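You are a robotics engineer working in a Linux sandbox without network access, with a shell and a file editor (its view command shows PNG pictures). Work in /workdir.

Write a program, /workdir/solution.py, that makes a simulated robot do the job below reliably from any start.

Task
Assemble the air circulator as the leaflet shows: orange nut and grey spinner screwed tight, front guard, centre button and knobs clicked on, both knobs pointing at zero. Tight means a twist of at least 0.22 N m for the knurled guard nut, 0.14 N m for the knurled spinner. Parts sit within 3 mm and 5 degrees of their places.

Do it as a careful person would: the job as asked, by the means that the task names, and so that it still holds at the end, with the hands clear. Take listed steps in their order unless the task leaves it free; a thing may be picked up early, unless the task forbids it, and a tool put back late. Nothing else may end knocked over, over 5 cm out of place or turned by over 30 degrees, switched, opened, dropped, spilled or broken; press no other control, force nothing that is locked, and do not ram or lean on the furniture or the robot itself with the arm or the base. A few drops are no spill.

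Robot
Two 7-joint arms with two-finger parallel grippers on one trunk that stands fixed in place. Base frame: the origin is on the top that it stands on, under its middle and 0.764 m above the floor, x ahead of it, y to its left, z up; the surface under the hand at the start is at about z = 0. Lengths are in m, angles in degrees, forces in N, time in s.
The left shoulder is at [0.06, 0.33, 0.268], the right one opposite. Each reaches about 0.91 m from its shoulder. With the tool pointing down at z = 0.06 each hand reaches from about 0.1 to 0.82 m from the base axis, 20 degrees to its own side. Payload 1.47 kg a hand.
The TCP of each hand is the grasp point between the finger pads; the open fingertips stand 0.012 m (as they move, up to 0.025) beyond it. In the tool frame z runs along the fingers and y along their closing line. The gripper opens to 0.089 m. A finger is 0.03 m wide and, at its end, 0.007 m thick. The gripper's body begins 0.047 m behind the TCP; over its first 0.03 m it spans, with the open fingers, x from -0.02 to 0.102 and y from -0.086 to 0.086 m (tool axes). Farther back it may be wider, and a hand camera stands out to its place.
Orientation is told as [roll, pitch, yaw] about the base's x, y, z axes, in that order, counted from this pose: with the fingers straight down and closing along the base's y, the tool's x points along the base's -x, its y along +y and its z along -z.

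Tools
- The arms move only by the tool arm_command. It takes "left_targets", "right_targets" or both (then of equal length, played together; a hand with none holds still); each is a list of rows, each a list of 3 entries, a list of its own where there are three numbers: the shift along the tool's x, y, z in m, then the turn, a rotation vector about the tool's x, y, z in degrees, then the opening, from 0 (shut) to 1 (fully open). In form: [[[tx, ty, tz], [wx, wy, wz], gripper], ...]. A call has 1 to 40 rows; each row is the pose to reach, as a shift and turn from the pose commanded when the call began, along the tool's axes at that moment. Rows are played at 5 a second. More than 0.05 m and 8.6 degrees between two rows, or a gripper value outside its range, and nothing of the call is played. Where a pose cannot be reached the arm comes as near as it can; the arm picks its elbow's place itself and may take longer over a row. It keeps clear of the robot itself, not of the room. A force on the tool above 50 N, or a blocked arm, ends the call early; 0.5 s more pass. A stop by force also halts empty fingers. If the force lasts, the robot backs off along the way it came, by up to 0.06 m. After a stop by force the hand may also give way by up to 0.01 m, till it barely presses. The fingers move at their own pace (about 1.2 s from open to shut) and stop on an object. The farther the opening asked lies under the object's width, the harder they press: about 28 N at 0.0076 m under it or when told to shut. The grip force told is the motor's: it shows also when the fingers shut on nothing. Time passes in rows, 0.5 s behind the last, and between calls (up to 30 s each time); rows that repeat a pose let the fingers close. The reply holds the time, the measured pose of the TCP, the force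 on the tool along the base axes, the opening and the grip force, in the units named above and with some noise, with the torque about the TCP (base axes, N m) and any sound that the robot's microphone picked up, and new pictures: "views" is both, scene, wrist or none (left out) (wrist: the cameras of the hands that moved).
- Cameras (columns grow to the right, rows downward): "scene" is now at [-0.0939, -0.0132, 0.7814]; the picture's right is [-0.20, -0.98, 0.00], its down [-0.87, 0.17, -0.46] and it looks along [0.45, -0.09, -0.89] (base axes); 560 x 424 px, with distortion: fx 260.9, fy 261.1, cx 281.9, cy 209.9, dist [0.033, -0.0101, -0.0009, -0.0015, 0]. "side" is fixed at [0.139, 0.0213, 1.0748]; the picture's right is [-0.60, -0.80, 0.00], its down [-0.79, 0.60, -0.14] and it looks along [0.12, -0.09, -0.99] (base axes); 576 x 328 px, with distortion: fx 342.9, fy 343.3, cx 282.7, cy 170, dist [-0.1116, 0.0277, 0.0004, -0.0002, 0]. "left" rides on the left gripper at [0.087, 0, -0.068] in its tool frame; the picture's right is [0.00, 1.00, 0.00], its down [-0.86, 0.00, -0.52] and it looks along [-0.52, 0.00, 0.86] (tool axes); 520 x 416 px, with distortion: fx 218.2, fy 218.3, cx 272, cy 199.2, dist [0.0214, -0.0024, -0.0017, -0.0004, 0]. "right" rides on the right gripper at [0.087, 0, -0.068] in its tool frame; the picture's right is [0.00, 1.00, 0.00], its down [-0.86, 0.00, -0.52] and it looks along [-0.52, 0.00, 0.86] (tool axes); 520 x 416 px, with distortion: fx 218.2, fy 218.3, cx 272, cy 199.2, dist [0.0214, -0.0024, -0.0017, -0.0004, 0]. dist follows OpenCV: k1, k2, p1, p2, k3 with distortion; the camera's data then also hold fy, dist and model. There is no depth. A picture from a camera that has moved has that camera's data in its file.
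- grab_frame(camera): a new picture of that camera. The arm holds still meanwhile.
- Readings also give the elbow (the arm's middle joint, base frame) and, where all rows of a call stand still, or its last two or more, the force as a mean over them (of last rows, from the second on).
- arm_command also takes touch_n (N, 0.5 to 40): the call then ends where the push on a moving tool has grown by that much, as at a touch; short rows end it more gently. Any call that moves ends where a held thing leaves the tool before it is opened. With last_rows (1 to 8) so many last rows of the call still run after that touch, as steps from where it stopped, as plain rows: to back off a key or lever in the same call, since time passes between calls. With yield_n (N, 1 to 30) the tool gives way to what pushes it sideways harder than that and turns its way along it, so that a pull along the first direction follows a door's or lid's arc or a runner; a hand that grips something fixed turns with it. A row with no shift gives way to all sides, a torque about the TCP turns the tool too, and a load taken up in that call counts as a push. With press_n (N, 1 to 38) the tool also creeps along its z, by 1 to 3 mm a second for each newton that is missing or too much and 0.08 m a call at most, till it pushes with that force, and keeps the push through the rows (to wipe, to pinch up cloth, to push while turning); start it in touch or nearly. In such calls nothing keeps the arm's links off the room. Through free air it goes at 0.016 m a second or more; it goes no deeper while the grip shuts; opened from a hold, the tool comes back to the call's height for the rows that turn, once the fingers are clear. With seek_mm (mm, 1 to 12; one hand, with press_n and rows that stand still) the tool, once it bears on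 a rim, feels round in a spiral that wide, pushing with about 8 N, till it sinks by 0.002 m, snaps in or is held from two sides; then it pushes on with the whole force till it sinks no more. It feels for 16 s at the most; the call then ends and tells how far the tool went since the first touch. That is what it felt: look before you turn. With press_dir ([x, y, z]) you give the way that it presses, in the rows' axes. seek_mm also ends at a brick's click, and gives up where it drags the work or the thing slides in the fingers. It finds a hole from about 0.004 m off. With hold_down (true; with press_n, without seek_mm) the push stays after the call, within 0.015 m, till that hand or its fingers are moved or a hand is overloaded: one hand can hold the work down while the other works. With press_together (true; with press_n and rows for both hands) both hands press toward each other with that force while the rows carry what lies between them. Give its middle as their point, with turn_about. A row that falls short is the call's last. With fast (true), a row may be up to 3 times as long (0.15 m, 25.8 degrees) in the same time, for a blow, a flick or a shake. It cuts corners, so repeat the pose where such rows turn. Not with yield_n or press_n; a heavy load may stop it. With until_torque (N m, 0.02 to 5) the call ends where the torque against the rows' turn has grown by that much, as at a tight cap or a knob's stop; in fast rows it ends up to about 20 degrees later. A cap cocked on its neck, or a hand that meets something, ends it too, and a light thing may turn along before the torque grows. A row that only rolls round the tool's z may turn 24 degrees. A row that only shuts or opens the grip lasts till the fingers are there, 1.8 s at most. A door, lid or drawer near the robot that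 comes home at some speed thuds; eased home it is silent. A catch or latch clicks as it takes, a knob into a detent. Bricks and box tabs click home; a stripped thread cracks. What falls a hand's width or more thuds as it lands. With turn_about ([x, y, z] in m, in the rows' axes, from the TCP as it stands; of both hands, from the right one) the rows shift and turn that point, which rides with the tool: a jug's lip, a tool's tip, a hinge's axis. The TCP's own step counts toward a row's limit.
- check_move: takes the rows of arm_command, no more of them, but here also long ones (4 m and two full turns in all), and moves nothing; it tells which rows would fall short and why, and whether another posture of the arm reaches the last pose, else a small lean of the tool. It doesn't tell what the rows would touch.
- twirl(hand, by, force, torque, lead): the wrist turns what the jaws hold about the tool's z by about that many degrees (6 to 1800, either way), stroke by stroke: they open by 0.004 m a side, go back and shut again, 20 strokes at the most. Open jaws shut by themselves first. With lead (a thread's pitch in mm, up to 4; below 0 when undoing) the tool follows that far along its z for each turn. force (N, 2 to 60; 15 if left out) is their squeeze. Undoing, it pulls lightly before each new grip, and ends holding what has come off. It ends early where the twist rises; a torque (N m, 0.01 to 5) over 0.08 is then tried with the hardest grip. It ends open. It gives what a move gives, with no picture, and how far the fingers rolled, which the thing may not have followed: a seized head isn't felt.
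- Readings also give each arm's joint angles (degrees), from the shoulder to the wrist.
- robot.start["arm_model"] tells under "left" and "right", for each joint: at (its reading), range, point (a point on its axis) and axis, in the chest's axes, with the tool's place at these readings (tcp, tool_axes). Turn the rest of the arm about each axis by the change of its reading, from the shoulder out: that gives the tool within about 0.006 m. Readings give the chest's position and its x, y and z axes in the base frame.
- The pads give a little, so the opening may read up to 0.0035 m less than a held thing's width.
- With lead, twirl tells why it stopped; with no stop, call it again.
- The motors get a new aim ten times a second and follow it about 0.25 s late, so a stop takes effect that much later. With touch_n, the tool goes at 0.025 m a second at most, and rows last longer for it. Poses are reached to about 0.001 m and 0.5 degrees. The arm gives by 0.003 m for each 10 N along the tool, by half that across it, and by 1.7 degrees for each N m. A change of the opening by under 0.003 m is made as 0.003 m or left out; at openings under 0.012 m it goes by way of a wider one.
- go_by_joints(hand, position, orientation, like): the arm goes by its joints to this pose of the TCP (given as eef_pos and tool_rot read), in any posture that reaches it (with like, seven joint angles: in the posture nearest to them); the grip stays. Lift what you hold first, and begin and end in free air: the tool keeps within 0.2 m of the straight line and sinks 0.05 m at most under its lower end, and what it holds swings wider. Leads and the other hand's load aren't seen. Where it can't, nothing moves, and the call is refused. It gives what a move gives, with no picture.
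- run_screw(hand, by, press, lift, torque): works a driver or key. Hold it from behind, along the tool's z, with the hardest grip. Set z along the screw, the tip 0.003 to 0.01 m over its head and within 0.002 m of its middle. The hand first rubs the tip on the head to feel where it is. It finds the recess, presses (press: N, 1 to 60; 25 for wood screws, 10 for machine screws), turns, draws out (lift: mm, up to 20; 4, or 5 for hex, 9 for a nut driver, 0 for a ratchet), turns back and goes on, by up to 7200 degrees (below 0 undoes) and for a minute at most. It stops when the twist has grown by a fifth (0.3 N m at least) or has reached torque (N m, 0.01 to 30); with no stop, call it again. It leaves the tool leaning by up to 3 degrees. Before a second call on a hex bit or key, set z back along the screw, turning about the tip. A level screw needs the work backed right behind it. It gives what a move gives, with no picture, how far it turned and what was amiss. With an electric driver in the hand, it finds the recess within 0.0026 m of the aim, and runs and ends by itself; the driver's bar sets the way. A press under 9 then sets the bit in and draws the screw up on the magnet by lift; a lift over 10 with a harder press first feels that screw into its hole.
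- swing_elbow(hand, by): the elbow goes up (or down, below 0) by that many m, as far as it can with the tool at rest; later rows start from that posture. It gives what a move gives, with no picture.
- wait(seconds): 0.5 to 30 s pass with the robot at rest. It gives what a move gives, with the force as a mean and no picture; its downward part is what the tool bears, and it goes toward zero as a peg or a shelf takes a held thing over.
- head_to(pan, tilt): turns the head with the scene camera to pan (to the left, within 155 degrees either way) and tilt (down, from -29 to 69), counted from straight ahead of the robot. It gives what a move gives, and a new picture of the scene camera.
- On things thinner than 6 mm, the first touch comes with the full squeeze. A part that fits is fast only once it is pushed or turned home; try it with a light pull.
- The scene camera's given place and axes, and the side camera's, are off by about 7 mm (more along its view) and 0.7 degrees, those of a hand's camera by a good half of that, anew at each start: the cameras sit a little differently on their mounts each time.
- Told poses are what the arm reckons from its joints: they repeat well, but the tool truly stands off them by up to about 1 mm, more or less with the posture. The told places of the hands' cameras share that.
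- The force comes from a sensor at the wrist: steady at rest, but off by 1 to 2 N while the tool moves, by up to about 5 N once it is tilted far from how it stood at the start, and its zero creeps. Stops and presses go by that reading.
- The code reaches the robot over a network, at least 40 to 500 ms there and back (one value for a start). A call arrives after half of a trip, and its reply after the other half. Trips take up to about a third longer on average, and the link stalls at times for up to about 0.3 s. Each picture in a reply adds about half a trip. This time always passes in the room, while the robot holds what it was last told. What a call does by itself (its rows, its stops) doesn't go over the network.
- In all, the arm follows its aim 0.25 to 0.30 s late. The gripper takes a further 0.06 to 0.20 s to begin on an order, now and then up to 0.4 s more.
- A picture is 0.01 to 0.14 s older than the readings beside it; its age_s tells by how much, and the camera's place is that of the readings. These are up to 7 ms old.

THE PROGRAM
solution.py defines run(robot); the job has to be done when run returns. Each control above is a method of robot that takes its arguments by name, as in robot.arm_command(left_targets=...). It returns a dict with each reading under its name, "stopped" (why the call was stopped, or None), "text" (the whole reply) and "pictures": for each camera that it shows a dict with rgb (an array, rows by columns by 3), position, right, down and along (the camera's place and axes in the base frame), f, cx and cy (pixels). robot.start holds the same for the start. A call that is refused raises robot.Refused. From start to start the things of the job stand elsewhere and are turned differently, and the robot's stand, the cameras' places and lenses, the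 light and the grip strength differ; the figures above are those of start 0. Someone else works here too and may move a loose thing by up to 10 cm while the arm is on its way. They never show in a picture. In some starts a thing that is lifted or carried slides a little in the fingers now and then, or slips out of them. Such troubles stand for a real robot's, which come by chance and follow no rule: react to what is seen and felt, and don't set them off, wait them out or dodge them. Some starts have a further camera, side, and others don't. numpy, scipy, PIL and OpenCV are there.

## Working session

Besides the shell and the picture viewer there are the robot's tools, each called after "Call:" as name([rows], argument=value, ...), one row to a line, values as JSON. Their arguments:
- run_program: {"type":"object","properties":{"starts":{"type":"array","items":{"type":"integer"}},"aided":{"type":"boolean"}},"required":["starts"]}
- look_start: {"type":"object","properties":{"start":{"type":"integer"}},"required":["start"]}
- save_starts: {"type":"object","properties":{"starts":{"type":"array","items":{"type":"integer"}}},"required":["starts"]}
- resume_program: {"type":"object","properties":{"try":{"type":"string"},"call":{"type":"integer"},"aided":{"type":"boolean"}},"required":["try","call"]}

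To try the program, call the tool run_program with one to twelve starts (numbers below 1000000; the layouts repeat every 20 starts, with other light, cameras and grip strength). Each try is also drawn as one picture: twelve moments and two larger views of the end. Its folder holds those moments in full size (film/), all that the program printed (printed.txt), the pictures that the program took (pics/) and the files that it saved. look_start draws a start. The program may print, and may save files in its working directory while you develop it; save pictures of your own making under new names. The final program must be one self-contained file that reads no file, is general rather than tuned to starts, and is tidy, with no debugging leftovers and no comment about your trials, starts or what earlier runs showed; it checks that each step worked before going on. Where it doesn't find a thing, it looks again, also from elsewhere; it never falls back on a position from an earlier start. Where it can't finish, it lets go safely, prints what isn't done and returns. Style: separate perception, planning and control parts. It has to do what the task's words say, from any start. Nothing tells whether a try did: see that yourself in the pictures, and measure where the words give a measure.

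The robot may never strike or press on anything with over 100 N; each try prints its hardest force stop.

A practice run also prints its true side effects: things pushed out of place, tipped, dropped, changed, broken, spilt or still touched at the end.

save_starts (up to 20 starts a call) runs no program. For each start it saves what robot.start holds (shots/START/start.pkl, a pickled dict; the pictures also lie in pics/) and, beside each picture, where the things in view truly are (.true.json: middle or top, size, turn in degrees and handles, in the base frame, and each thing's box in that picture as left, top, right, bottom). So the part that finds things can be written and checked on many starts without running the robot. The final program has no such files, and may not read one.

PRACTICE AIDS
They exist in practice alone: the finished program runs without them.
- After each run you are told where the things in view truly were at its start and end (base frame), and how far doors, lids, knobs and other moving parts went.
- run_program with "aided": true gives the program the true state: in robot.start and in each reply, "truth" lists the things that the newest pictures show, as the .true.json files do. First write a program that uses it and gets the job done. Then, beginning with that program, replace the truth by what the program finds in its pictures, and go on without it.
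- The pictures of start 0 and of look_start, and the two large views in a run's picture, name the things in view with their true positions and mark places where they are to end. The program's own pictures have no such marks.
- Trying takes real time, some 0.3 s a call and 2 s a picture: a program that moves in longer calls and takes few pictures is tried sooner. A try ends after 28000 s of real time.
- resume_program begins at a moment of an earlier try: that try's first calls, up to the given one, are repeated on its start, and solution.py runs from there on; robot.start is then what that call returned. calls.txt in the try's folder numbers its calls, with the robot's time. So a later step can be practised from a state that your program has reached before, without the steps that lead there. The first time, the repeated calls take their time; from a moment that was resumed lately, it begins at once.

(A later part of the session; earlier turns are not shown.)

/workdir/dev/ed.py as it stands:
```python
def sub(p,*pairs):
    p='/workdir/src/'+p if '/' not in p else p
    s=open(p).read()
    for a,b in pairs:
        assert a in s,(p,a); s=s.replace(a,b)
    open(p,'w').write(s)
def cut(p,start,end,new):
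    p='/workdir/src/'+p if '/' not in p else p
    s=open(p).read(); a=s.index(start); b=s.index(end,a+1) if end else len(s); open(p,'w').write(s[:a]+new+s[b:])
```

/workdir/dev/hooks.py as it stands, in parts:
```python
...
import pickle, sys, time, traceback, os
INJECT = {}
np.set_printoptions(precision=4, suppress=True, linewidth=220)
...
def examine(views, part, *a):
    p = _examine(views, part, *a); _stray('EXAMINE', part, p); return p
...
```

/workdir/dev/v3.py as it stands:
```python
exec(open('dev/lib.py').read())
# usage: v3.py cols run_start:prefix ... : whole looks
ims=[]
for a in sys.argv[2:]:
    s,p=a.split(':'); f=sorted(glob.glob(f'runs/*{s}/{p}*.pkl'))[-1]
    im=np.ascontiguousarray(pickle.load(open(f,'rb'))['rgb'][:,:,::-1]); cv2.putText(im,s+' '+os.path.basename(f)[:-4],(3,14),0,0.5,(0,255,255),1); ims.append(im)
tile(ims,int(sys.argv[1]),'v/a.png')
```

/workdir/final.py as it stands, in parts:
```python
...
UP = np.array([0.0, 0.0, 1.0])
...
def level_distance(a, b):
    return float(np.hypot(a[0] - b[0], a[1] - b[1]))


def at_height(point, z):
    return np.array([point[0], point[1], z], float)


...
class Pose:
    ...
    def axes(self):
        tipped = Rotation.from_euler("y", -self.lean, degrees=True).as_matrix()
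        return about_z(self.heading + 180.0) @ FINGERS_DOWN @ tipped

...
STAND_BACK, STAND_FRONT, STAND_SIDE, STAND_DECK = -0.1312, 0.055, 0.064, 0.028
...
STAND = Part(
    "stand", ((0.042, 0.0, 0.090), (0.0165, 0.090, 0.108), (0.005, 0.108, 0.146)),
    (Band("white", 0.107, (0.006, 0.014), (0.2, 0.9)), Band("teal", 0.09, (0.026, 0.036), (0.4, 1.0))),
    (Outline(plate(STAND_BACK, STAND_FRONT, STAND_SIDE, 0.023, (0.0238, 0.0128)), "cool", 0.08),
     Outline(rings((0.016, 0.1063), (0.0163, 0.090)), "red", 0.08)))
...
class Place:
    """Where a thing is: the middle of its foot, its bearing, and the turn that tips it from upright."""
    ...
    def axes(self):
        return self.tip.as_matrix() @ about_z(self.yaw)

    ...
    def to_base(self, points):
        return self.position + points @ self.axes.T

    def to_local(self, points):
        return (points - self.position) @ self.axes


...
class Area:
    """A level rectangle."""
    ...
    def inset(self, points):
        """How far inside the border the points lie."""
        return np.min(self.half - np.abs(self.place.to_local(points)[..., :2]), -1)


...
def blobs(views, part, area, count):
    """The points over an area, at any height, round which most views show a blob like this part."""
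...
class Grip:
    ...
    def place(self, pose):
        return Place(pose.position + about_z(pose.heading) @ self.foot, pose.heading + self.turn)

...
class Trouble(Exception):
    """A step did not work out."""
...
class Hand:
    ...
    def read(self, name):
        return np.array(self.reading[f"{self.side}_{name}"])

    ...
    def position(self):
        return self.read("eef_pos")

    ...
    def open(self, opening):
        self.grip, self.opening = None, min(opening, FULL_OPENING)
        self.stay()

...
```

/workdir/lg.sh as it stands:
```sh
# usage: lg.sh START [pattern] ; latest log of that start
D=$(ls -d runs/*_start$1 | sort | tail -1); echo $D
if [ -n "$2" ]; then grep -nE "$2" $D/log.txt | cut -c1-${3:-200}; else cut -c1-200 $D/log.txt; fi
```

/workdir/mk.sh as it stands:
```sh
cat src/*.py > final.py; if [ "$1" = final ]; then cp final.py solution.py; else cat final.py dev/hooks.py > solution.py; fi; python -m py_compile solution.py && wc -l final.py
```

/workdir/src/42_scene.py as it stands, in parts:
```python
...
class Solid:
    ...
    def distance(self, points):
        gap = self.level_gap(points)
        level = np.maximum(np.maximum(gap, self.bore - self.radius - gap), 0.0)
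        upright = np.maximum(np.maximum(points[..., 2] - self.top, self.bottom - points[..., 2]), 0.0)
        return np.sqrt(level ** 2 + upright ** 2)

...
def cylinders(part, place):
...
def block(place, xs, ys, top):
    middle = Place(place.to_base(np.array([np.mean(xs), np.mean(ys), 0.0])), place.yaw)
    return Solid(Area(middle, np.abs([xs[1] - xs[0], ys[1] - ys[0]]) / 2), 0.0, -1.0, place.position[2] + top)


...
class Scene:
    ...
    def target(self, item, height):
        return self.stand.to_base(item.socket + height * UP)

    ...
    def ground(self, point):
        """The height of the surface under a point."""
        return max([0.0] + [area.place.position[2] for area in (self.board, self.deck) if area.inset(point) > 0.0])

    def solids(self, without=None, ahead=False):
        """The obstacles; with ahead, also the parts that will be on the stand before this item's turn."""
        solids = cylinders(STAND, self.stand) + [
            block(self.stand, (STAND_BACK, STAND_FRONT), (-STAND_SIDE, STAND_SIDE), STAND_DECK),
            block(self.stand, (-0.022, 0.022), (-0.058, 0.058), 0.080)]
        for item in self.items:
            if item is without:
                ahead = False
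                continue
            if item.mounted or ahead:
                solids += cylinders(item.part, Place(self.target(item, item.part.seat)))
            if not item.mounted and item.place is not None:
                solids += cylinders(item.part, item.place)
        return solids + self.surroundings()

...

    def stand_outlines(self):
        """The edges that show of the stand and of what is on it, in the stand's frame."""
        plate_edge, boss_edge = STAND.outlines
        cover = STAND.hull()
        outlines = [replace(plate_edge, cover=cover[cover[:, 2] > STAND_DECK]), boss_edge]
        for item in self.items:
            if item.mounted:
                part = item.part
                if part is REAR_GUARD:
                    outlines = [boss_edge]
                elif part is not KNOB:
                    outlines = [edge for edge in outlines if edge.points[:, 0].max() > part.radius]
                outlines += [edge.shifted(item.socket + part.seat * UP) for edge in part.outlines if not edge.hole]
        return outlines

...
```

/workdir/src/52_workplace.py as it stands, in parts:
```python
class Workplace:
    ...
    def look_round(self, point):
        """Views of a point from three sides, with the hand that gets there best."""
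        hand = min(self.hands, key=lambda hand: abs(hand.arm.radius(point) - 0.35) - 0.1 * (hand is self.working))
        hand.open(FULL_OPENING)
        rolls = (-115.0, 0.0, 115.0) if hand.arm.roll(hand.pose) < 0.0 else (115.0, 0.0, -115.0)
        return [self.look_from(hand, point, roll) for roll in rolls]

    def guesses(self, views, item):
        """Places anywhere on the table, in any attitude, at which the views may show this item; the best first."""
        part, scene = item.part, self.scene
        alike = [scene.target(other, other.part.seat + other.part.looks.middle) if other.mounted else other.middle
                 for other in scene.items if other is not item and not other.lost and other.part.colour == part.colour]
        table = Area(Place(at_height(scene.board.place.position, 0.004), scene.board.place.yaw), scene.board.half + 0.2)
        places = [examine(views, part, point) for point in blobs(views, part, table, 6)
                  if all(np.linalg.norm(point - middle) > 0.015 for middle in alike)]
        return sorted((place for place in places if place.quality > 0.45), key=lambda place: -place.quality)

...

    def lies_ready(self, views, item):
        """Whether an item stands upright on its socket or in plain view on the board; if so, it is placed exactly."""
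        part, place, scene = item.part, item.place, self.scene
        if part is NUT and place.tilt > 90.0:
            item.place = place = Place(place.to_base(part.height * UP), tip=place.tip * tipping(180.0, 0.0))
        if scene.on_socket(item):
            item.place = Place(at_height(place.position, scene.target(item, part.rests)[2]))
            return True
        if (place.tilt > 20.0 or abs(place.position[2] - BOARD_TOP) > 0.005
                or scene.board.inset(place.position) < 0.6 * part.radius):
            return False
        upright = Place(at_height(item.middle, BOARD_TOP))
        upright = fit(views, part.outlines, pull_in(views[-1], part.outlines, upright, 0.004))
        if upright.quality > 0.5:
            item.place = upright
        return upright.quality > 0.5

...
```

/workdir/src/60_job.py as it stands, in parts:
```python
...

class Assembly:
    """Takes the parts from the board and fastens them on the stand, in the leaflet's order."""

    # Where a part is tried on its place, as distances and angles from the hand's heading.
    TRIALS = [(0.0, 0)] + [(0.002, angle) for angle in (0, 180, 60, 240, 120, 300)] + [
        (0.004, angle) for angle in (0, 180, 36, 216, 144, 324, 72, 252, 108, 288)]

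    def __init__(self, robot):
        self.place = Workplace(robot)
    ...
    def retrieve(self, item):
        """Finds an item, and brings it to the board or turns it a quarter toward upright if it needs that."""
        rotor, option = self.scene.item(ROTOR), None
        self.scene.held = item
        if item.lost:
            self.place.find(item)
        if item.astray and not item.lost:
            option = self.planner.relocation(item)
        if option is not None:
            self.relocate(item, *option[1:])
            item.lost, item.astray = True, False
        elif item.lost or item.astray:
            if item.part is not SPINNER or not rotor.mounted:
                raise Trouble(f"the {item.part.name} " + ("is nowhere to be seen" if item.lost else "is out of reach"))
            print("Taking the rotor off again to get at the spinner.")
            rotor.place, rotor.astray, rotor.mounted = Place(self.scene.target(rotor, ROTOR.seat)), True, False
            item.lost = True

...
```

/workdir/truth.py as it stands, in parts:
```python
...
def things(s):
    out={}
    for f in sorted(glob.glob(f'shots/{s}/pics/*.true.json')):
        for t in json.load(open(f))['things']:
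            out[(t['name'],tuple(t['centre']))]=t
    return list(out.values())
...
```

Call:
run_program(starts=[114,123,107], aided=true)

```text
start 114: the program ran to its end; ended at 1335 s after 728 calls; force stops 0; side effects: none; picture: runs/050_start114/film.png
truly, at the start (base frame, m): fan motor stand middle [0.272, -0.03, 0.082], turned -90.0 degrees; rear fan guard middle [0.36, 0.245, 0.032], turned -90.0 degrees; fan rotor middle [0.204, 0.132, 0.022], turned -90.0 degrees; knurled guard nut middle [0.32, -0.142, 0.015], turned -166.0 degrees; knurled spinner middle [0.21, -0.155, 0.019], turned -90.0 degrees; front fan guard middle [0.36, -0.3, 0.038], turned -90.0 degrees; centre button middle [0.205, -0.23, 0.017], turned -90.0 degrees; fan control knob middle [0.205, 0.26, 0.018], turned -90.0 degrees; fan control knob middle [0.205, -0.32, 0.018], turned -90.0 degrees; air circulator leaflet middle [0.59, 0.054, 0.133], turned -91.0 degrees; air circulator kit board middle [0.295, -0.03, 0.005], turned -90.0 degrees; spray bottle trigger middle [0.617, -0.566, 0.225], turned to -0.0 degrees (shut 0.0, open 20.0); tape measure middle [0.57, -0.225, 0.033], turned -60.0 degrees; right tool box catch middle [0.288, -0.677, 0.132], turned to 0.0 degrees (shut 0.0, open 100.0); rubber mallet middle [0.31, -0.5, 0.029], turned 6.0 degrees; left tool box catch middle [0.512, -0.677, 0.132], turned to 0.0 degrees (shut 0.0, open 100.0)
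truly, at the end (base frame, m): fan motor stand middle [0.271, -0.037, 0.082], turned -84.0 degrees; rear fan guard middle [0.309, -0.033, 0.122], turned -121.0 degrees; fan rotor middle [0.305, -0.034, 0.131], turned -130.0 degrees; knurled guard nut middle [0.309, -0.033, 0.108], turned -175.0 degrees; knurled spinner middle [0.309, -0.033, 0.154], turned -175.0 degrees; front fan guard middle [0.309, -0.033, 0.167], turned -51.0 degrees; centre button middle [0.309, -0.033, 0.195], turned -60.0 degrees; fan control knob middle [0.2, -0.013, 0.046], turned -84.0 degrees; fan control knob middle [0.206, -0.075, 0.046], turned -84.0 degrees; right tool box catch middle [0.288, -0.677, 0.132], turned to 0.0 degrees (shut 0.0, open 100.0); tool box lid middle [0.4, -0.787, 0.166], turned to -0.0 degrees (shut 0.0, open 105.0); yellow t-shirt middle [0.027, -0.677, 0.011], its own corners (two of the hem, then the upper outer ends) [[0.136, -0.65, 0.013], [0.135, -0.725, 0.008], [0.056, -0.744, 0.009], [0.056, -0.614, 0.011]], the middle of its top edge [0.138, -0.673, 0.009], 29% lying open; white side panel middle [0.401, 0.707, 0.107], turned -77.0 degrees; clear screwdriver middle [0.233, 0.754, 0.006], turned -87.0 degrees
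truly, parts that move: spray bottle trigger turns from 0 (shut) to 20 (open) degrees: -0 at the start, -0 to -0 on the way, -0 at the end; right tool box catch turns from 0 (shut) to 100 (open) degrees: 0 at the start, 0 to 0 on the way, 0 at the end; left tool box catch turns from 0 (shut) to 100 (open) degrees: 0 at the start, 0 to 0 on the way, 0 at the end; tool box lid turns from 0 (shut) to 105 (open) degrees: -0 at the start, -0 to -0 on the way, -0 at the end
Mishap: the knob has moved.
Mishap: the knob has moved.
Mishap: the rear guard slipped out of the fingers.
The air circulator is assembled.
cpu 36 real 2434 calls 631 looks 96

start 123: the program ran to its end; ended at 1131 s after 536 calls; force stops 0; side effects: none; picture: runs/050_start123/film.png
truly, at the start (base frame, m): fan motor stand middle [0.44, 0.091, 0.082], turned -13.0 degrees; rear fan guard middle [0.412, 0.304, 0.032], turned -91.0 degrees; fan rotor middle [0.254, 0.195, 0.022], turned -91.0 degrees; knurled guard nut middle [0.347, -0.094, 0.015], turned -91.0 degrees; knurled spinner middle [0.252, -0.092, 0.019], turned -91.0 degrees; front fan guard middle [0.399, -0.24, 0.038], turned -91.0 degrees; centre button middle [0.246, -0.167, 0.017], turned -91.0 degrees; fan control knob middle [0.257, 0.323, 0.018], turned -91.0 degrees; fan control knob middle [0.244, -0.257, 0.018], turned -91.0 degrees; air circulator leaflet middle [0.641, 0.094, 0.133], turned -89.0 degrees; air circulator kit board middle [0.34, 0.031, 0.005], turned -91.0 degrees; blue cloth middle [0.5, 0.495, 0.012], its own corners [[0.455, 0.544, 0.003], [0.451, 0.534, 0.009], [0.435, 0.524, 0.009], [0.453, 0.542, 0.021]], 29% lying open; rubber mallet middle [0.36, -0.45, 0.029], turned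 6.0 degrees; tape measure middle [0.62, -0.175, 0.033], turned -60.0 degrees
truly, at the end (base frame, m): fan motor stand middle [0.439, 0.091, 0.082], turned -14.0 degrees; rear fan guard middle [0.448, 0.13, 0.122], turned -99.0 degrees; fan rotor middle [0.45, 0.125, 0.131], turned -32.0 degrees; knurled guard nut middle [0.448, 0.129, 0.108], turned -67.0 degrees; knurled spinner middle [0.448, 0.129, 0.154], turned -51.0 degrees; front fan guard middle [0.448, 0.13, 0.167], turned -51.0 degrees; centre button middle [0.448, 0.13, 0.195], turned -79.0 degrees; fan control knob middle [0.392, 0.033, 0.046], turned -14.0 degrees; fan control knob middle [0.452, 0.018, 0.046], turned -14.0 degrees; right tool box catch middle [0.338, -0.627, 0.132], turned to 0.0 degrees (shut 0.0, open 100.0); yellow t-shirt middle [0.076, -0.627, 0.011], its own corners (two of the hem, then the upper outer ends) [[0.186, -0.6, 0.013], [0.185, -0.675, 0.008], [0.106, -0.694, 0.009], [0.106, -0.564, 0.011]], the middle of its top edge [0.188, -0.623, 0.009], 29% lying open; tool box lid middle [0.45, -0.737, 0.166], turned to -0.0 degrees (shut 0.0, open 105.0)
truly, parts that move: spray bottle trigger turns from 0 (shut) to 20 (open) degrees: -0 at the start, -0 to -0 on the way, -0 at the end; right tool box catch turns from 0 (shut) to 100 (open) degrees: 0 at the start, 0 to 0 on the way, 0 at the end; left tool box catch turns from 0 (shut) to 100 (open) degrees: 0 at the start, 0 to 0 on the way, 0 at the end; tool box lid turns from 0 (shut) to 105 (open) degrees: -0 at the start, -0 to -0 on the way, -0 at the end
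The air circulator is assembled.
cpu 11 real 2141 calls 464 looks 71

start 107: the program ran to its end; ended at 2474 s after 1425 calls; force stops 0; side effects: none; picture: runs/050_start107/film.png
truly, at the start (base frame, m): fan motor stand middle [0.32, 0.041, 0.082], turned -91.0 degrees; rear fan guard middle [0.413, 0.314, 0.032], turned -91.0 degrees; fan rotor middle [0.256, 0.203, 0.022], turned -91.0 degrees; knurled guard nut middle [0.352, -0.085, 0.015], turned -91.0 degrees; knurled spinner middle [0.257, -0.083, 0.019], turned -91.0 degrees; front fan guard middle [0.404, -0.231, 0.038], turned -91.0 degrees; centre button middle [0.25, -0.158, 0.017], turned -91.0 degrees; fan control knob middle [0.258, 0.332, 0.018], turned -91.0 degrees; fan control knob middle [0.249, -0.248, 0.018], turned -91.0 degrees; tape measure middle [0.62, -0.175, 0.033], turned -60.0 degrees; rubber mallet middle [0.36, -0.45, 0.029], turned 6.0 degrees; air circulator kit board middle [0.344, 0.04, 0.005], turned -91.0 degrees; air circulator leaflet middle [0.634, 0.101, 0.133], turned -91.0 degrees; spray bottle trigger middle [0.667, -0.516, 0.225], turned to -0.0 degrees (shut 0.0, open 20.0); sponge middle [0.68, -0.38, 0.016]; right tool box catch middle [0.338, -0.627, 0.132], turned to 0.0 degrees (shut 0.0, open 100.0)
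truly, at the end (base frame, m): fan motor stand middle [0.32, 0.04, 0.082], turned -91.0 degrees; rear fan guard middle [0.359, 0.04, 0.122], turned -131.0 degrees; fan rotor middle [0.278, 0.207, 0.022], turned -97.0 degrees; knurled guard nut middle [0.358, 0.039, 0.108], turned 24.0 degrees; knurled spinner middle [0.257, -0.083, 0.019], turned -91.0 degrees; front fan guard middle [0.404, -0.231, 0.038], turned -91.0 degrees; centre button middle [0.25, -0.158, 0.017], turned -91.0 degrees; fan control knob middle [0.252, 0.072, 0.046], turned -91.0 degrees; fan control knob middle [0.251, 0.01, 0.046], turned -91.0 degrees; right tool box catch middle [0.338, -0.627, 0.132], turned to 0.0 degrees (shut 0.0, open 100.0); yellow t-shirt middle [0.076, -0.627, 0.011], its own corners (two of the hem, then the upper outer ends) [[0.186, -0.6, 0.013], [0.185, -0.675, 0.008], [0.106, -0.694, 0.009], [0.106, -0.564, 0.011]], the middle of its top edge [0.188, -0.623, 0.009], 29% lying open; tool box lid middle [0.45, -0.737, 0.166], turned to -0.0 degrees (shut 0.0, open 105.0)
truly, parts that move: spray bottle trigger turns from 0 (shut) to 20 (open) degrees: -0 at the start, -0 to -0 on the way, -0 at the end; right tool box catch turns from 0 (shut) to 100 (open) degrees: 0 at the start, 0 to 0 on the way, 0 at the end; left tool box catch turns from 0 (shut) to 100 (open) degrees: 0 at the start, 0 to 0 on the way, 0 at the end; tool box lid turns from 0 (shut) to 105 (open) degrees: -0 at the start, -0 to -0 on the way, -0 at the end
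Mishap: the rotor slipped out of the fingers.
Mishap: the rotor is nowhere to be seen.
Mishap: the rotor is nowhere to be seen.
Mishap: the rotor is nowhere to be seen.
Mishap: the rotor is nowhere to be seen.
Mishap: the rotor is nowhere to be seen.
Mishap: the rotor is nowhere to be seen.
Not done: the rotor is not mounted; the spinner is not mounted; the front guard is not mounted; the centre button is not mounted.
cpu 433 real 3214 calls 1167 looks 257
```

```bash
cd /workdir; sh lg.sh 114 "EXAMINE|FOUND|>>>|RELOC|PLAN" 200; sh lg.sh 107 "EXAMINE|FOUND|>>>|RELOC|look .*rotor" 200 | head -50
```

```text
runs/050_start114
75:        RELOC knob (np.float64(0.3), 'left lean 19.0 swing 0.0 tilt 0.0 open 0.050 pick 350 put 290 cost 2.2', array([0.3801, 0.1132, 0.009 ]))
106:        PLAN knob left lean 0.0 swing 0.0 tilt 0.0 open 0.050 pick 300 put 369 cost 0.2
168:        RELOC knob (np.float64(1.0), 'right lean 26.0 swing 0.0 tilt 0.0 open 0.050 pick 320 put 150 cost 4.5', array([ 0.2681, -0.1961,  0.009 ]))
188:>>> Mishap: the knob has moved.
190:        RELOC knob (np.float64(0.5), 'right lean -26.0 swing 0.0 tilt 0.0 open 0.050 pick 240 put 330 cost 3.5', array([ 0.2681, -0.1961,  0.009 ]))
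198:>>> Mishap: the knob has moved.
200:        RELOC knob (np.float64(0.5), 'right lean -26.0 swing 0.0 tilt 0.0 open 0.050 pick 240 put 330 cost 3.3', array([ 0.2681, -0.1961,  0.009 ]))
219:        PLAN knob right lean 0.0 swing 0.0 tilt 0.0 open 0.050 pick 130 put 44 cost 0.5
275:        RELOC guard nut (np.float64(1.1), 'right lean 0.0 swing 0.0 tilt 0.0 open 0.072 pick 280 put 340 cost 0.5', array([ 0.2707, -0.1936,  0.009 ]))
295:        PLAN guard nut right lean 0.0 swing 0.0 tilt 0.0 open 0.072 pick 120 put 50 cost 1.1
296:        PLAN rotor left lean 0.0 swing 0.0 tilt 0.0 open 0.060 pick 340 put 300 cost 0.0
297:        RELOC spinner (np.float64(1.1), 'right lean 7.0 swing 0.0 tilt 0.0 open 0.055 pick 0 put 150 cost 2.4', array([0.4116, 0.1145, 0.009 ]))
324:        PLAN spinner right lean 0.0 swing 0.0 tilt 0.0 open 0.055 pick 150 put 50 cost 1.0
325:        PLAN front guard right lean 0.0 swing 0.0 tilt 0.0 open 0.064 pick 10 put 50 cost 0.0
326:        PLAN centre button right lean 19.0 swing 0.0 tilt 0.0 open 0.060 pick 20 put 50 cost 1.9
327:        PLAN rear guard left lean 0.0 swing 0.0 tilt 0.0 open 0.030 pick 330 put 290 cost 0.1
363:>>> Mishap: the rear guard slipped out of the fingers.
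377:        EXAMINE rear guard [ 0.4537  0.3051 -0.0068] tilt 109 toward -152 q0.36 err [ 94.7  61.1 -38.8] true tilt 0
378:        EXAMINE rear guard [0.3599 0.243  0.0334] tilt 0 toward -32 q0.88 err [ 0.9 -1.   1.4] true tilt 0
379:        EXAMINE rear guard [0.3674 0.383  0.0083] tilt 56 toward 107 q0.41 err [  8.4 139.  -23.7] true tilt 0
380:        EXAMINE rear guard [0.5509 0.1955 0.1227] tilt 57 toward 66 q0.59 err [191.9 -48.5  90.7] true tilt 0
381:        EXAMINE rear guard [0.451  0.2956 0.0388] tilt 112 toward -141 q0.37 err [92.  51.6  6.8] true tilt 0
382:        EXAMINE rear guard [0.3636 0.3041 0.0472] tilt 122 toward -71 q0.52 err [ 4.6 60.1 15.2] true tilt 0
392:        EXAMINE rear guard [0.3599 0.243  0.0336] tilt 0 toward -160 q0.88 err [ 0.9 -1.   1.6] true tilt 0
393:        FOUND lost False astray False rear guard [0.3599 0.2429 0.0323] tilt 0 toward 0 q0.96 err [ 0.9 -1.1  0.3] true tilt 0
395:        PLAN guard nut right lean 0.0 swing 0.0 tilt 0.0 open 0.072 pick 120 put 50 cost 1.1
396:        PLAN rotor left lean 0.0 swing 0.0 tilt 0.0 open 0.060 pick 340 put 300 cost 0.0
397:        PLAN spinner right lean 0.0 swing 0.0 tilt 0.0 open 0.055 pick 150 put 50 cost 1.0
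398:        PLAN front guard right lean 0.0 swing 0.0 tilt 0.0 open 0.064 pick 10 put 50 cost 0.0
399:        PLAN centre button right lean 19.0 swing 0.0 tilt 0.0 open 0.060 pick 20 put 50 cost 1.9
400:        PLAN rear guard left lean 0.0 swing 0.0 tilt 0.0 open 0.030 pick 330 put 290 cost 0.1
445:        PLAN guard nut right lean 0.0 swing 0.0 tilt 0.0 open 0.072 pick 120 put 50 cost 1.1
607:        PLAN rotor left lean 0.0 swing 0.0 tilt 0.0 open 0.060 pick 340 put 300 cost 0.0
661:        PLAN spinner left lean 0.0 swing 0.0 tilt 0.0 open 0.055 pick 190 put 300 cost 0.5
725:        PLAN front guard right lean 0.0 swing 0.0 tilt 0.0 open 0.064 pick 10 put 50 cost 0.0
782:        PLAN centre button right lean 19.0 swing 0.0 tilt 0.0 open 0.060 pick 20 put 50 cost 1.9
841:>>> The air circulator is assembled.
runs/050_start107
214:        RELOC guard nut (np.float64(1.2), 'left lean 0.0 swing 0.0 tilt 0.0 open 0.072 pick 290 put 340 cost 0.8', array([ 0.3108, -0.1319,  0.009 ]))
401:       look 050_rotor_inspect_stand.pkl 
407:       look 051_rotor_locate.pkl 
410:       look 052_rotor_locate.pkl 
414:       look 053_rotor_grasp.pkl held est-true [-1.1812  0.6027  0.0002] tilt 0 yaw 0.0
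419:>>> Mishap: the rotor slipped out of the fingers.
426:       look 054_rotor_look_round.pkl 
429:       look 055_rotor_look_round.pkl 
432:       look 056_rotor_look_round.pkl 
433:        EXAMINE rotor [0.2811 0.2124 0.0213] tilt 1 toward 60 q0.62 err [ 3.1  5.4 -0.7] true tilt 0
434:        EXAMINE rotor [ 0.4915  0.4708 -0.0037] tilt 133 toward -89 q0.85 err [213.5 263.8 -25.7] true tilt 0
435:        EXAMINE rotor [0.4645 0.4369 0.0373] tilt 132 toward -89 q0.85 err [186.5 229.9  15.3] true tilt 0
436:        EXAMINE rotor [0.4483 0.3784 0.1101] tilt 50 toward 90 q0.79 err [170.3 171.4  88.1] true tilt 0
437:        EXAMINE rotor [0.4157 0.3276 0.1781] tilt 49 toward 58 q0.51 err [137.7 120.6 156.1] true tilt 0
443:       look 057_rotor_look_round.pkl 
447:       look 058_rotor_look_round.pkl 
451:       look 059_rotor_look_round.pkl 
452:        EXAMINE rotor [ 0.4921  0.4867 -0.0059] tilt 150 toward 58 q0.32 err [214.1 279.7 -27.9] true tilt 0
456:       look 060_rotor_look_round.pkl 
459:       look 061_rotor_look_round.pkl 
462:       look 062_rotor_look_round.pkl 
463:        EXAMINE rotor [0.4727 0.4421 0.0412] tilt 103 toward -39 q0.44 err [194.7 235.1  19.2] true tilt 0
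468:       look 063_rotor_look_round.pkl 
471:       look 064_rotor_look_round.pkl 
474:       look 065_rotor_look_round.pkl 
475:        EXAMINE rotor [ 0.4945  0.4744 -0.005 ] tilt 135 toward -108 q0.62 err [216.5 267.4 -27. ] true tilt 0
476:        EXAMINE rotor [0.4742 0.4197 0.0604] tilt 48 toward 87 q0.62 err [196.2 212.7  38.4] true tilt 0
477:        EXAMINE rotor [0.2809 0.2123 0.0207] tilt 1 toward 27 q0.62 err [ 2.9  5.3 -1.3] true tilt 0
478:        EXAMINE rotor [0.4589 0.3778 0.0979] tilt 128 toward -85 q0.58 err [180.9 170.8  75.9] true tilt 0
479:        EXAMINE rotor [0.2995 0.1672 0.077 ] tilt 76 toward 54 q0.42 err [ 21.5 -39.8  55. ] true tilt 0
480:        EXAMINE rotor [0.4569 0.2765 0.1508] tilt 145 toward -90 q0.29 err [178.9  69.5 128.8] true tilt 0
485:       look 066_rotor_look_round.pkl 
488:       look 067_rotor_look_round.pkl 
491:       look 068_rotor_look_round.pkl 
492:        EXAMINE rotor [0.4706 0.4428 0.0435] tilt 77 toward 135 q0.38 err [192.6 235.8  21.5] true tilt 0
497:       look 069_rotor_look_round.pkl 
500:       look 070_rotor_look_round.pkl 
503:       look 071_rotor_look_round.pkl 
504:        EXAMINE rotor [0.2813 0.2126 0.0221] tilt 0 toward -154 q0.59 err [3.3 5.6 0.1] true tilt 0
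508:       look 072_rotor_board_view.pkl 
519:       look 073_rotor_board_view.pkl 
521:       look 074_rotor_board_view.pkl 
531:       look 075_rotor_board_view.pkl 
534:       look 076_rotor_board_view.pkl 
546:       look 077_rotor_board_view.pkl 
549:       look 078_rotor_board_view.pkl 
559:       look 079_rotor_board_view.pkl 
562:       look 080_rotor_board_view.pkl 
576:       look 081_rotor_board_view.pkl 
```

```bash
cd /workdir; python dev/v3.py 3 050_start107:054 050_start107:055 050_start107:056 050_start107:069 050_start107:070 050_start107:071
```

```text
(no output)
```

View /workdir/v/a.png

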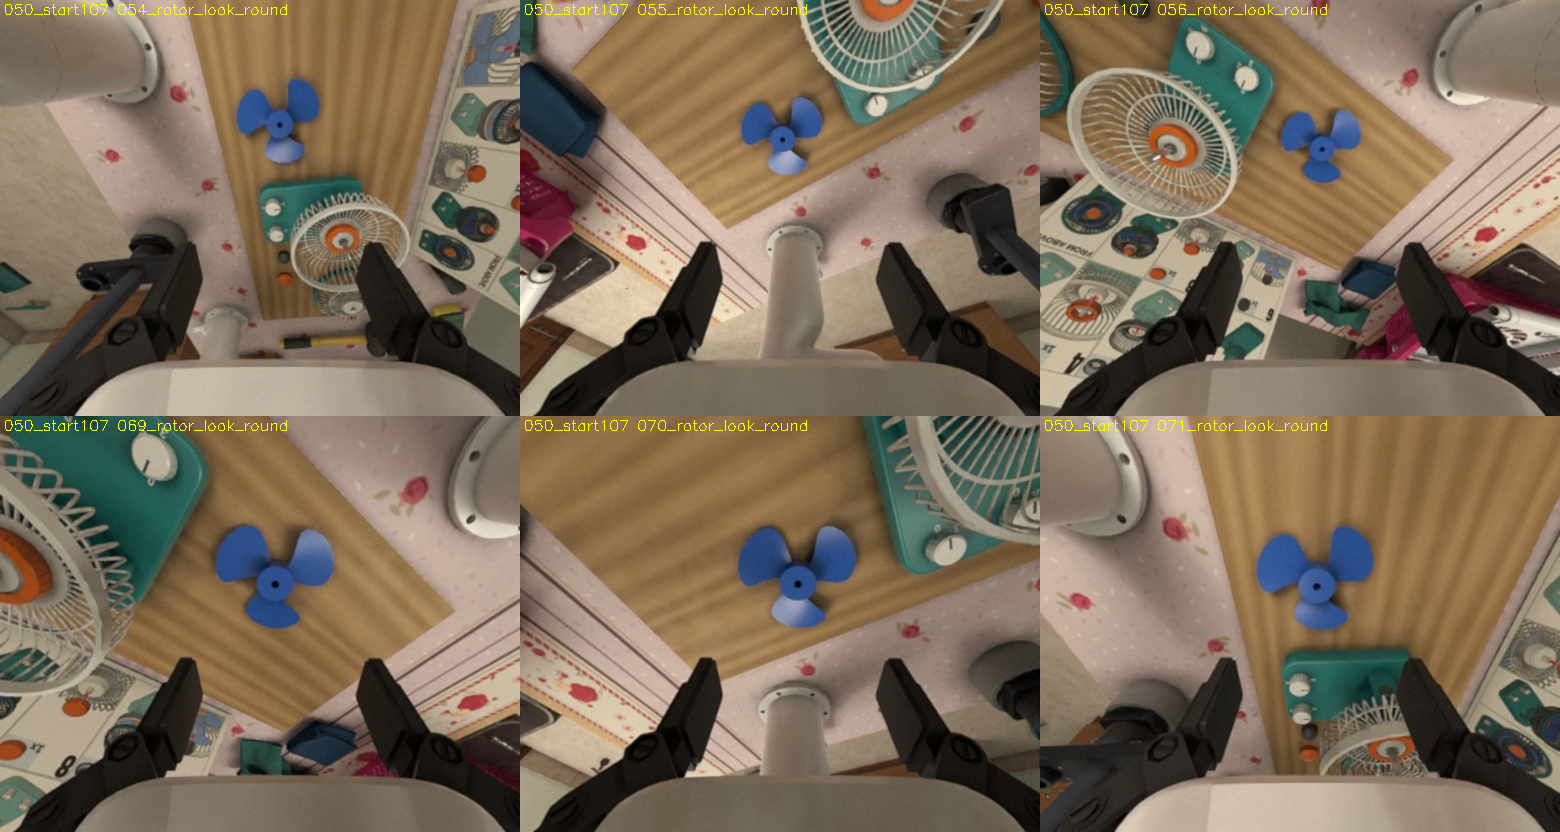

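```bash
cd /workdir; cat > /tmp/e.py <<'E'
exec(open('dev/ed.py').read())
cut('42_scene.py',"    def solids(self","    def stand_outlines",'''    def things(self, without=None, ahead=False):
        """The kit as obstacles; with ahead, also the parts that will be on the stand before this item's turn."""
        solids = cylinders(STAND, self.stand) + [
            block(self.stand, (STAND_BACK, STAND_FRONT), (-STAND_SIDE, STAND_SIDE), STAND_DECK),
            block(self.stand, (-0.022, 0.022), (-0.058, 0.058), 0.080)]
        for item in self.items:
            if item is without:
                ahead = False
                continue
            if item.mounted or ahead:
                solids += cylinders(item.part, Place(self.target(item, item.part.seat)))
            if not item.mounted and item.place is not None:
                solids += cylinders(item.part, item.place)
        return solids

    def surroundings(self, item):
        """Room left for what stands round the board: the leaflet behind it, tools at its ends.

        Where an item has strayed off the board, the table is taken to be bare that far.
        """
        place, (depth, length) = self.board.place, self.board.half
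        bare = np.zeros(2)
        if item is not None and item.astray and self.board.inset(item.middle) < 0.03:
            bare = np.maximum(np.abs(place.to_local(item.middle)[:2]) + 0.045 - self.board.half, 0.0)
        behind = [block(place, (depth + gap, 1.0), (-1.5, 1.5), top)
                  for gap, top in ((0.01 + bare[0], 0.07), (0.05, 0.16), (0.10, 0.27))]
        beside = [block(place, (-depth, 1.0), (side * (length + gap), side * 1.5), top)
                  for gap, top in ((0.02 + bare[1], 0.07), (0.15, 0.24)) for side in (-1, 1)]
        return behind + beside

    def solids(self, without=None, ahead=False):
        return self.things(without, ahead) + self.surroundings(without)

    def can_rest(self, item, place):
        """Whether an item can lie like this: not in the ground, and flat on it or propped by other things."""
        part, hull = item.part, place.to_base(item.part.hull())
        air = hull[:, 2].min() - self.ground(hull.mean(0))
        propped = min(solid.distance(hull).min() for solid in self.things(item)) < 0.01
        flat = part.small or abs(place.axes[2, 2]) > 0.85
        return air > -0.012 - 0.15 * part.radius and (propped or air < 0.008 and flat)

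''')
cut('52_workplace.py',"    def guesses","    def lies_ready",'''    def guesses(self, views, item, ruled_out):
        """Places anywhere on the table, in any attitude, at which the views may show this item; the likeliest first."""
        part, scene = item.part, self.scene
        taken = ruled_out + [
            scene.target(other, other.part.seat + other.part.looks.middle) if other.mounted else other.middle
            for other in scene.items if other is not item and not other.lost and other.part.colour == part.colour]
        table = Area(Place(at_height(scene.board.place.position, 0.004), scene.board.place.yaw), scene.board.half + 0.2)
        places = [examine(views, part, point) for point in blobs(views, part, table, 8)
                  if all(np.linalg.norm(point - middle) > 0.015 for middle in taken)]
        return sorted((place for place in places if place.quality > 0.4 and scene.can_rest(item, place)),
                      key=lambda place: level_distance(place.position, item.place.position) - 2.0 * place.quality)

    def find(self, item):
        """Looks for a lost item round the place where it was last, then over the stand, then everywhere."""
        part, last, views, ruled_out = item.part, item.place, [], []
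        for more in (lambda: self.look_round(at_height(last.position, np.clip(last.position[2] + 0.15, 0.19, 0.3))),
                     lambda: self.look_round(at_height(self.scene.stand.position, 0.3)), self.tour):
            views += more()
            for guess in self.guesses(views, item, ruled_out)[:2]:
                item.place = guess
                ruled_out.append(item.middle)
                close = self.look_round(item.middle + (0.09 + part.radius) * UP)
                item.place = examine(close, part, item.middle)
                if item.place.quality > 0.52 and self.scene.can_rest(item, item.place):
                    stayed = np.linalg.norm(item.place.position - last.position) < 0.008
                    item.lost, item.astray = False, not self.lies_ready(close, item) or item.astray and stayed
                    return
                item.place = last

''')
sub('60_job.py',('''class Assembly:''','''class Stuck(Trouble):
    """A part cannot be got back."""
    patience = 1


class Assembly:'''),('''raise Trouble(f"the {item.part.name} " + ("is nowhere''','''raise Stuck(f"the {item.part.name} " + ("is nowhere'''))
sub('dev/hooks.py',("INJECT = {}","INJECT = {'knob': 0.5, 'rear guard': 0.3, 'guard nut': 0.4, 'rotor': 0.5, 'spinner': 0.7, 'front guard': 0.6, 'centre button': 0.8}; Stuck.patience = 0"))
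E
python /tmp/e.py; sh mk.sh
```

```text
1969 final.py
```

Call:
run_program(starts=[140,141,142,143,144,145,146,147,148,149,150,151], aided=true)

```text
start 140: the program ran to its end; ended at 2177 s after 1182 calls; force stops 1, the hardest at 54 N; side effects: none; picture: runs/051_start140/film.png
truly, at the start (base frame, m): fan motor stand middle [0.272, -0.107, 0.082], turned -90.0 degrees; rear fan guard middle [0.361, 0.167, 0.032], turned -90.0 degrees; fan rotor middle [0.205, 0.054, 0.022], turned -90.0 degrees; knurled guard nut middle [0.305, -0.233, 0.015], turned -90.0 degrees; knurled spinner middle [0.21, -0.232, 0.019], turned -90.0 degrees; front fan guard middle [0.359, -0.378, 0.038], turned -90.0 degrees; centre button middle [0.205, -0.307, 0.017], turned -90.0 degrees; fan control knob middle [0.206, 0.183, 0.018], turned -90.0 degrees; fan control knob middle [0.204, -0.397, 0.018], turned -90.0 degrees; air circulator kit board middle [0.295, -0.108, 0.005], turned -90.0 degrees; spray bottle trigger middle [0.617, -0.666, 0.225], turned to -0.0 degrees (shut 0.0, open 20.0); rubber mallet middle [0.31, -0.6, 0.029], turned 6.0 degrees; air circulator leaflet middle [0.593, -0.02, 0.133], turned -91.0 degrees; tape measure middle [0.57, -0.325, 0.033], turned -60.0 degrees; right tool box catch middle [0.288, -0.777, 0.132], turned to 0.0 degrees (shut 0.0, open 100.0); sponge middle [0.63, -0.53, 0.016]
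truly, at the end (base frame, m): fan motor stand middle [0.268, -0.11, 0.082], turned -91.0 degrees; rear fan guard middle [0.307, -0.111, 0.122], turned 166.0 degrees; fan rotor middle [0.302, -0.113, 0.131], turned -115.0 degrees; knurled guard nut middle [0.306, -0.111, 0.108], turned 17.0 degrees; knurled spinner middle [0.233, 0.072, 0.019], turned -24.0 degrees; front fan guard middle [0.358, -0.381, 0.038], turned -90.0 degrees; centre button middle [0.203, -0.311, 0.017], turned -90.0 degrees; fan control knob middle [0.2, -0.078, 0.046], turned -90.0 degrees; fan control knob middle [0.199, -0.14, 0.046], turned -90.0 degrees; right tool box catch middle [0.288, -0.777, 0.132], turned to 0.0 degrees (shut 0.0, open 100.0); tool box lid middle [0.4, -0.887, 0.166], turned to -0.0 degrees (shut 0.0, open 105.0); white side panel middle [0.401, 0.607, 0.107], turned -77.0 degrees; yellow t-shirt middle [0.027, -0.777, 0.011], its own corners (two of the hem, then the upper outer ends) [[0.136, -0.75, 0.013], [0.135, -0.825, 0.008], [0.056, -0.844, 0.009], [0.056, -0.714, 0.011]], the middle of its top edge [0.138, -0.773, 0.009], 29% lying open
truly, parts that move: spray bottle trigger turns from 0 (shut) to 20 (open) degrees: -0 at the start, -0 to -0 on the way, -0 at the end; right tool box catch turns from 0 (shut) to 100 (open) degrees: 0 at the start, 0 to 0 on the way, 0 at the end; left tool box catch turns from 0 (shut) to 100 (open) degrees: 0 at the start, 0 to 0 on the way, 0 at the end; tool box lid turns from 0 (shut) to 105 (open) degrees: -0 at the start, -0 to -0 on the way, -0 at the end
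Mishap: the knob was dropped on purpose.
Mishap: the knob has moved.
Mishap: the rotor was dropped on purpose.
Mishap: the spinner was dropped on purpose.
Mishap: the right hand was stopped (right hand): the force on the tool passed its limit at 54 N (the readings are from after the stop); the commanded pose is now the measured one.
Mishap: the fingers came down on something at the spinner.
Mishap: the fingers came down on something at the spinner.
Mishap: the fingers came down on something at the spinner.
Mishap: the fingers came down on something at the spinner.
Mishap: the fingers came down on something at the spinner.
Mishap: the fingers came down on something at the spinner.
Not done: the spinner is not mounted; the front guard is not mounted; the centre button is not mounted.
cpu 242 real 2822 calls 984 looks 197

start 141: the program ran to its end; ended at 347 s after 240 calls; force stops 0; side effects: sf knob0 is still touched; picture: runs/051_start141/film.png
truly, at the start (base frame, m): fan motor stand middle [0.31, 0.05, 0.082], turned -90.0 degrees; rear fan guard middle [0.399, 0.325, 0.032], turned -90.0 degrees; fan rotor middle [0.243, 0.212, 0.022], turned -90.0 degrees; knurled guard nut middle [0.364, -0.081, 0.015], turned 111.0 degrees; knurled spinner middle [0.249, -0.075, 0.019], turned -90.0 degrees; front fan guard middle [0.399, -0.22, 0.038], turned -90.0 degrees; centre button middle [0.244, -0.15, 0.017], turned -90.0 degrees; fan control knob middle [0.244, 0.34, 0.018], turned -90.0 degrees; fan control knob middle [0.244, -0.24, 0.018], turned -90.0 degrees; air circulator kit board middle [0.334, 0.05, 0.005], turned -90.0 degrees; air circulator leaflet middle [0.631, 0.122, 0.133], turned -91.0 degrees; tape measure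 middle [0.62, -0.175, 0.033], turned -60.0 degrees; rubber mallet middle [0.36, -0.45, 0.029], turned 6.0 degrees
truly, at the end (base frame, m): fan motor stand middle [0.31, 0.05, 0.082], turned -90.0 degrees; rear fan guard middle [0.395, 0.331, 0.032], turned -89.0 degrees; fan rotor middle [0.243, 0.212, 0.022], turned -90.0 degrees; knurled guard nut middle [0.364, -0.081, 0.015], turned 111.0 degrees; knurled spinner middle [0.249, -0.075, 0.019], turned -90.0 degrees; front fan guard middle [0.399, -0.22, 0.038], turned -90.0 degrees; centre button middle [0.244, -0.15, 0.017], turned -90.0 degrees; fan control knob middle [0.301, -0.123, 0.061], turned 117.0 degrees; fan control knob middle [0.244, -0.24, 0.018], turned -90.0 degrees; air circulator kit board middle [0.334, 0.05, 0.005], turned -90.0 degrees; tape measure middle [0.62, -0.175, 0.033], turned -60.0 degrees; rubber mallet middle [0.36, -0.45, 0.029], turned 6.0 degrees; right tool box catch middle [0.338, -0.627, 0.132], turned to 0.0 degrees (shut 0.0, open 100.0); yellow t-shirt middle [0.077, -0.627, 0.011], its own corners (two of the hem, then the upper outer ends) [[0.186, -0.6, 0.013], [0.185, -0.675, 0.008], [0.106, -0.694, 0.009], [0.106, -0.564, 0.011]], the middle of its top edge [0.188, -0.623, 0.009], 29% lying open; tool box lid middle [0.45, -0.737, 0.166], turned to -0.0 degrees (shut 0.0, open 105.0); air circulator leaflet middle [0.631, 0.122, 0.133], turned -91.0 degrees
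truly, parts that move: spray bottle trigger turns from 0 (shut) to 20 (open) degrees: -0 at the start, -0 to -0 on the way, -0 at the end; right tool box catch turns from 0 (shut) to 100 (open) degrees: 0 at the start, 0 to 0 on the way, 0 at the end; left tool box catch turns from 0 (shut) to 100 (open) degrees: 0 at the start, 0 to 0 on the way, 0 at the end; tool box lid turns from 0 (shut) to 105 (open) degrees: -0 at the start, -0 to -0 on the way, -0 at the end
Mishap: the knob was dropped on purpose.
Mishap: the fingers came down on something at the knob.
Mishap: the left hand cannot get to where it is needed.
Mishap: the left hand cannot get to where it is needed.
Mishap: the left hand cannot get to where it is needed.
Mishap: the left hand cannot get to where it is needed.
Mishap: the left hand cannot get to where it is needed.
Mishap: the left hand cannot get to where it is needed.
Not done: the knob is not mounted; the knob is not mounted; the rear guard is not mounted; the guard nut is not mounted; the rotor is not mounted; the spinner is not mounted; the front guard is not mounted; the centre button is not mounted.
cpu 67 real 448 calls 201 looks 38

start 142: the program ran to its end; ended at 1619 s after 812 calls; force stops 0; side effects: none; picture: runs/051_start142/film.png
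truly, at the start (base frame, m): fan motor stand middle [0.276, 0.07, 0.082], turned -90.0 degrees; rear fan guard middle [0.362, 0.345, 0.032], turned -90.0 degrees; fan rotor middle [0.207, 0.231, 0.022], turned -90.0 degrees; knurled guard nut middle [0.31, -0.055, 0.015], turned -90.0 degrees; knurled spinner middle [0.215, -0.056, 0.019], turned -90.0 degrees; front fan guard middle [0.366, -0.2, 0.038], turned -90.0 degrees; centre button middle [0.211, -0.131, 0.017], turned -90.0 degrees; fan control knob middle [0.207, 0.359, 0.018], turned -90.0 degrees; fan control knob middle [0.212, -0.221, 0.018], turned -90.0 degrees; air circulator leaflet middle [0.586, 0.144, 0.133], turned -90.0 degrees; air circulator kit board middle [0.299, 0.07, 0.005], turned -90.0 degrees; tape measure middle [0.57, -0.125, 0.033], turned -60.0 degrees; rubber mallet middle [0.31, -0.4, 0.029], turned 6.0 degrees; spray bottle trigger middle [0.617, -0.466, 0.225], turned to -0.0 degrees (shut 0.0, open 20.0)
truly, at the end (base frame, m): fan motor stand middle [0.276, 0.071, 0.082], turned -89.0 degrees; rear fan guard middle [0.315, 0.071, 0.122], turned -139.0 degrees; fan rotor middle [0.313, 0.075, 0.131], turned 71.0 degrees; knurled guard nut middle [0.315, 0.071, 0.108], turned -59.0 degrees; knurled spinner middle [0.315, 0.071, 0.154], turned -41.0 degrees; front fan guard middle [0.315, 0.071, 0.167], turned -55.0 degrees; centre button middle [0.232, -0.121, 0.017], turned 156.0 degrees; fan control knob middle [0.207, 0.101, 0.046], turned -90.0 degrees; fan control knob middle [0.208, 0.039, 0.046], turned -90.0 degrees; right tool box catch middle [0.288, -0.577, 0.132], turned to 0.0 degrees (shut 0.0, open 100.0); tool box lid middle [0.4, -0.687, 0.166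], turned to -0.0 degrees (shut 0.0, open 105.0); yellow t-shirt middle [0.026, -0.577, 0.011], its own corners (two of the hem, then the upper outer ends) [[0.136, -0.55, 0.013], [0.135, -0.625, 0.008], [0.056, -0.644, 0.009], [0.056, -0.514, 0.011]], the middle of its top edge [0.138, -0.573, 0.009], 29% lying open; white side panel middle [0.402, 0.807, 0.107], turned -77.0 degrees
truly, parts that move: spray bottle trigger turns from 0 (shut) to 20 (open) degrees: -0 at the start, -0 to -0 on the way, -0 at the end; left tool box catch turns from 0 (shut) to 100 (open) degrees: 0 at the start, 0 to 0 on the way, 0 at the end; right tool box catch turns from 0 (shut) to 100 (open) degrees: 0 at the start, 0 to 0 on the way, 0 at the end; tool box lid turns from 0 (shut) to 105 (open) degrees: -0 at the start, -0 to -0 on the way, -0 at the end
Mishap: the knob slipped out of the fingers.
Mishap: the knob has moved.
Mishap: the guard nut was dropped on purpose.
Mishap: the rotor was dropped on purpose.
Mishap: the front guard slipped out of the fingers.
Mishap: the centre button was dropped on purpose.
Mishap: the left hand was stopped in row 1 (left hand): the arm was blocked (arm near the robot's body); the commanded pose is now the measured one.
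Mishap: the left hand was stopped in row 1 (left hand): the arm was blocked (hand on the robot's body); the commanded pose is now the measured one.
Mishap: the left hand was stopped in row 5 (left hand): the arm was blocked (arm near the robot's body); the commanded pose is now the measured one.
Not done: the centre button is not mounted.
cpu 94 real 2542 calls 681 looks 130

start 143: the program ran to its end; ended at 611 s after 320 calls; force stops 0; side effects: none; picture: runs/051_start143/film.png
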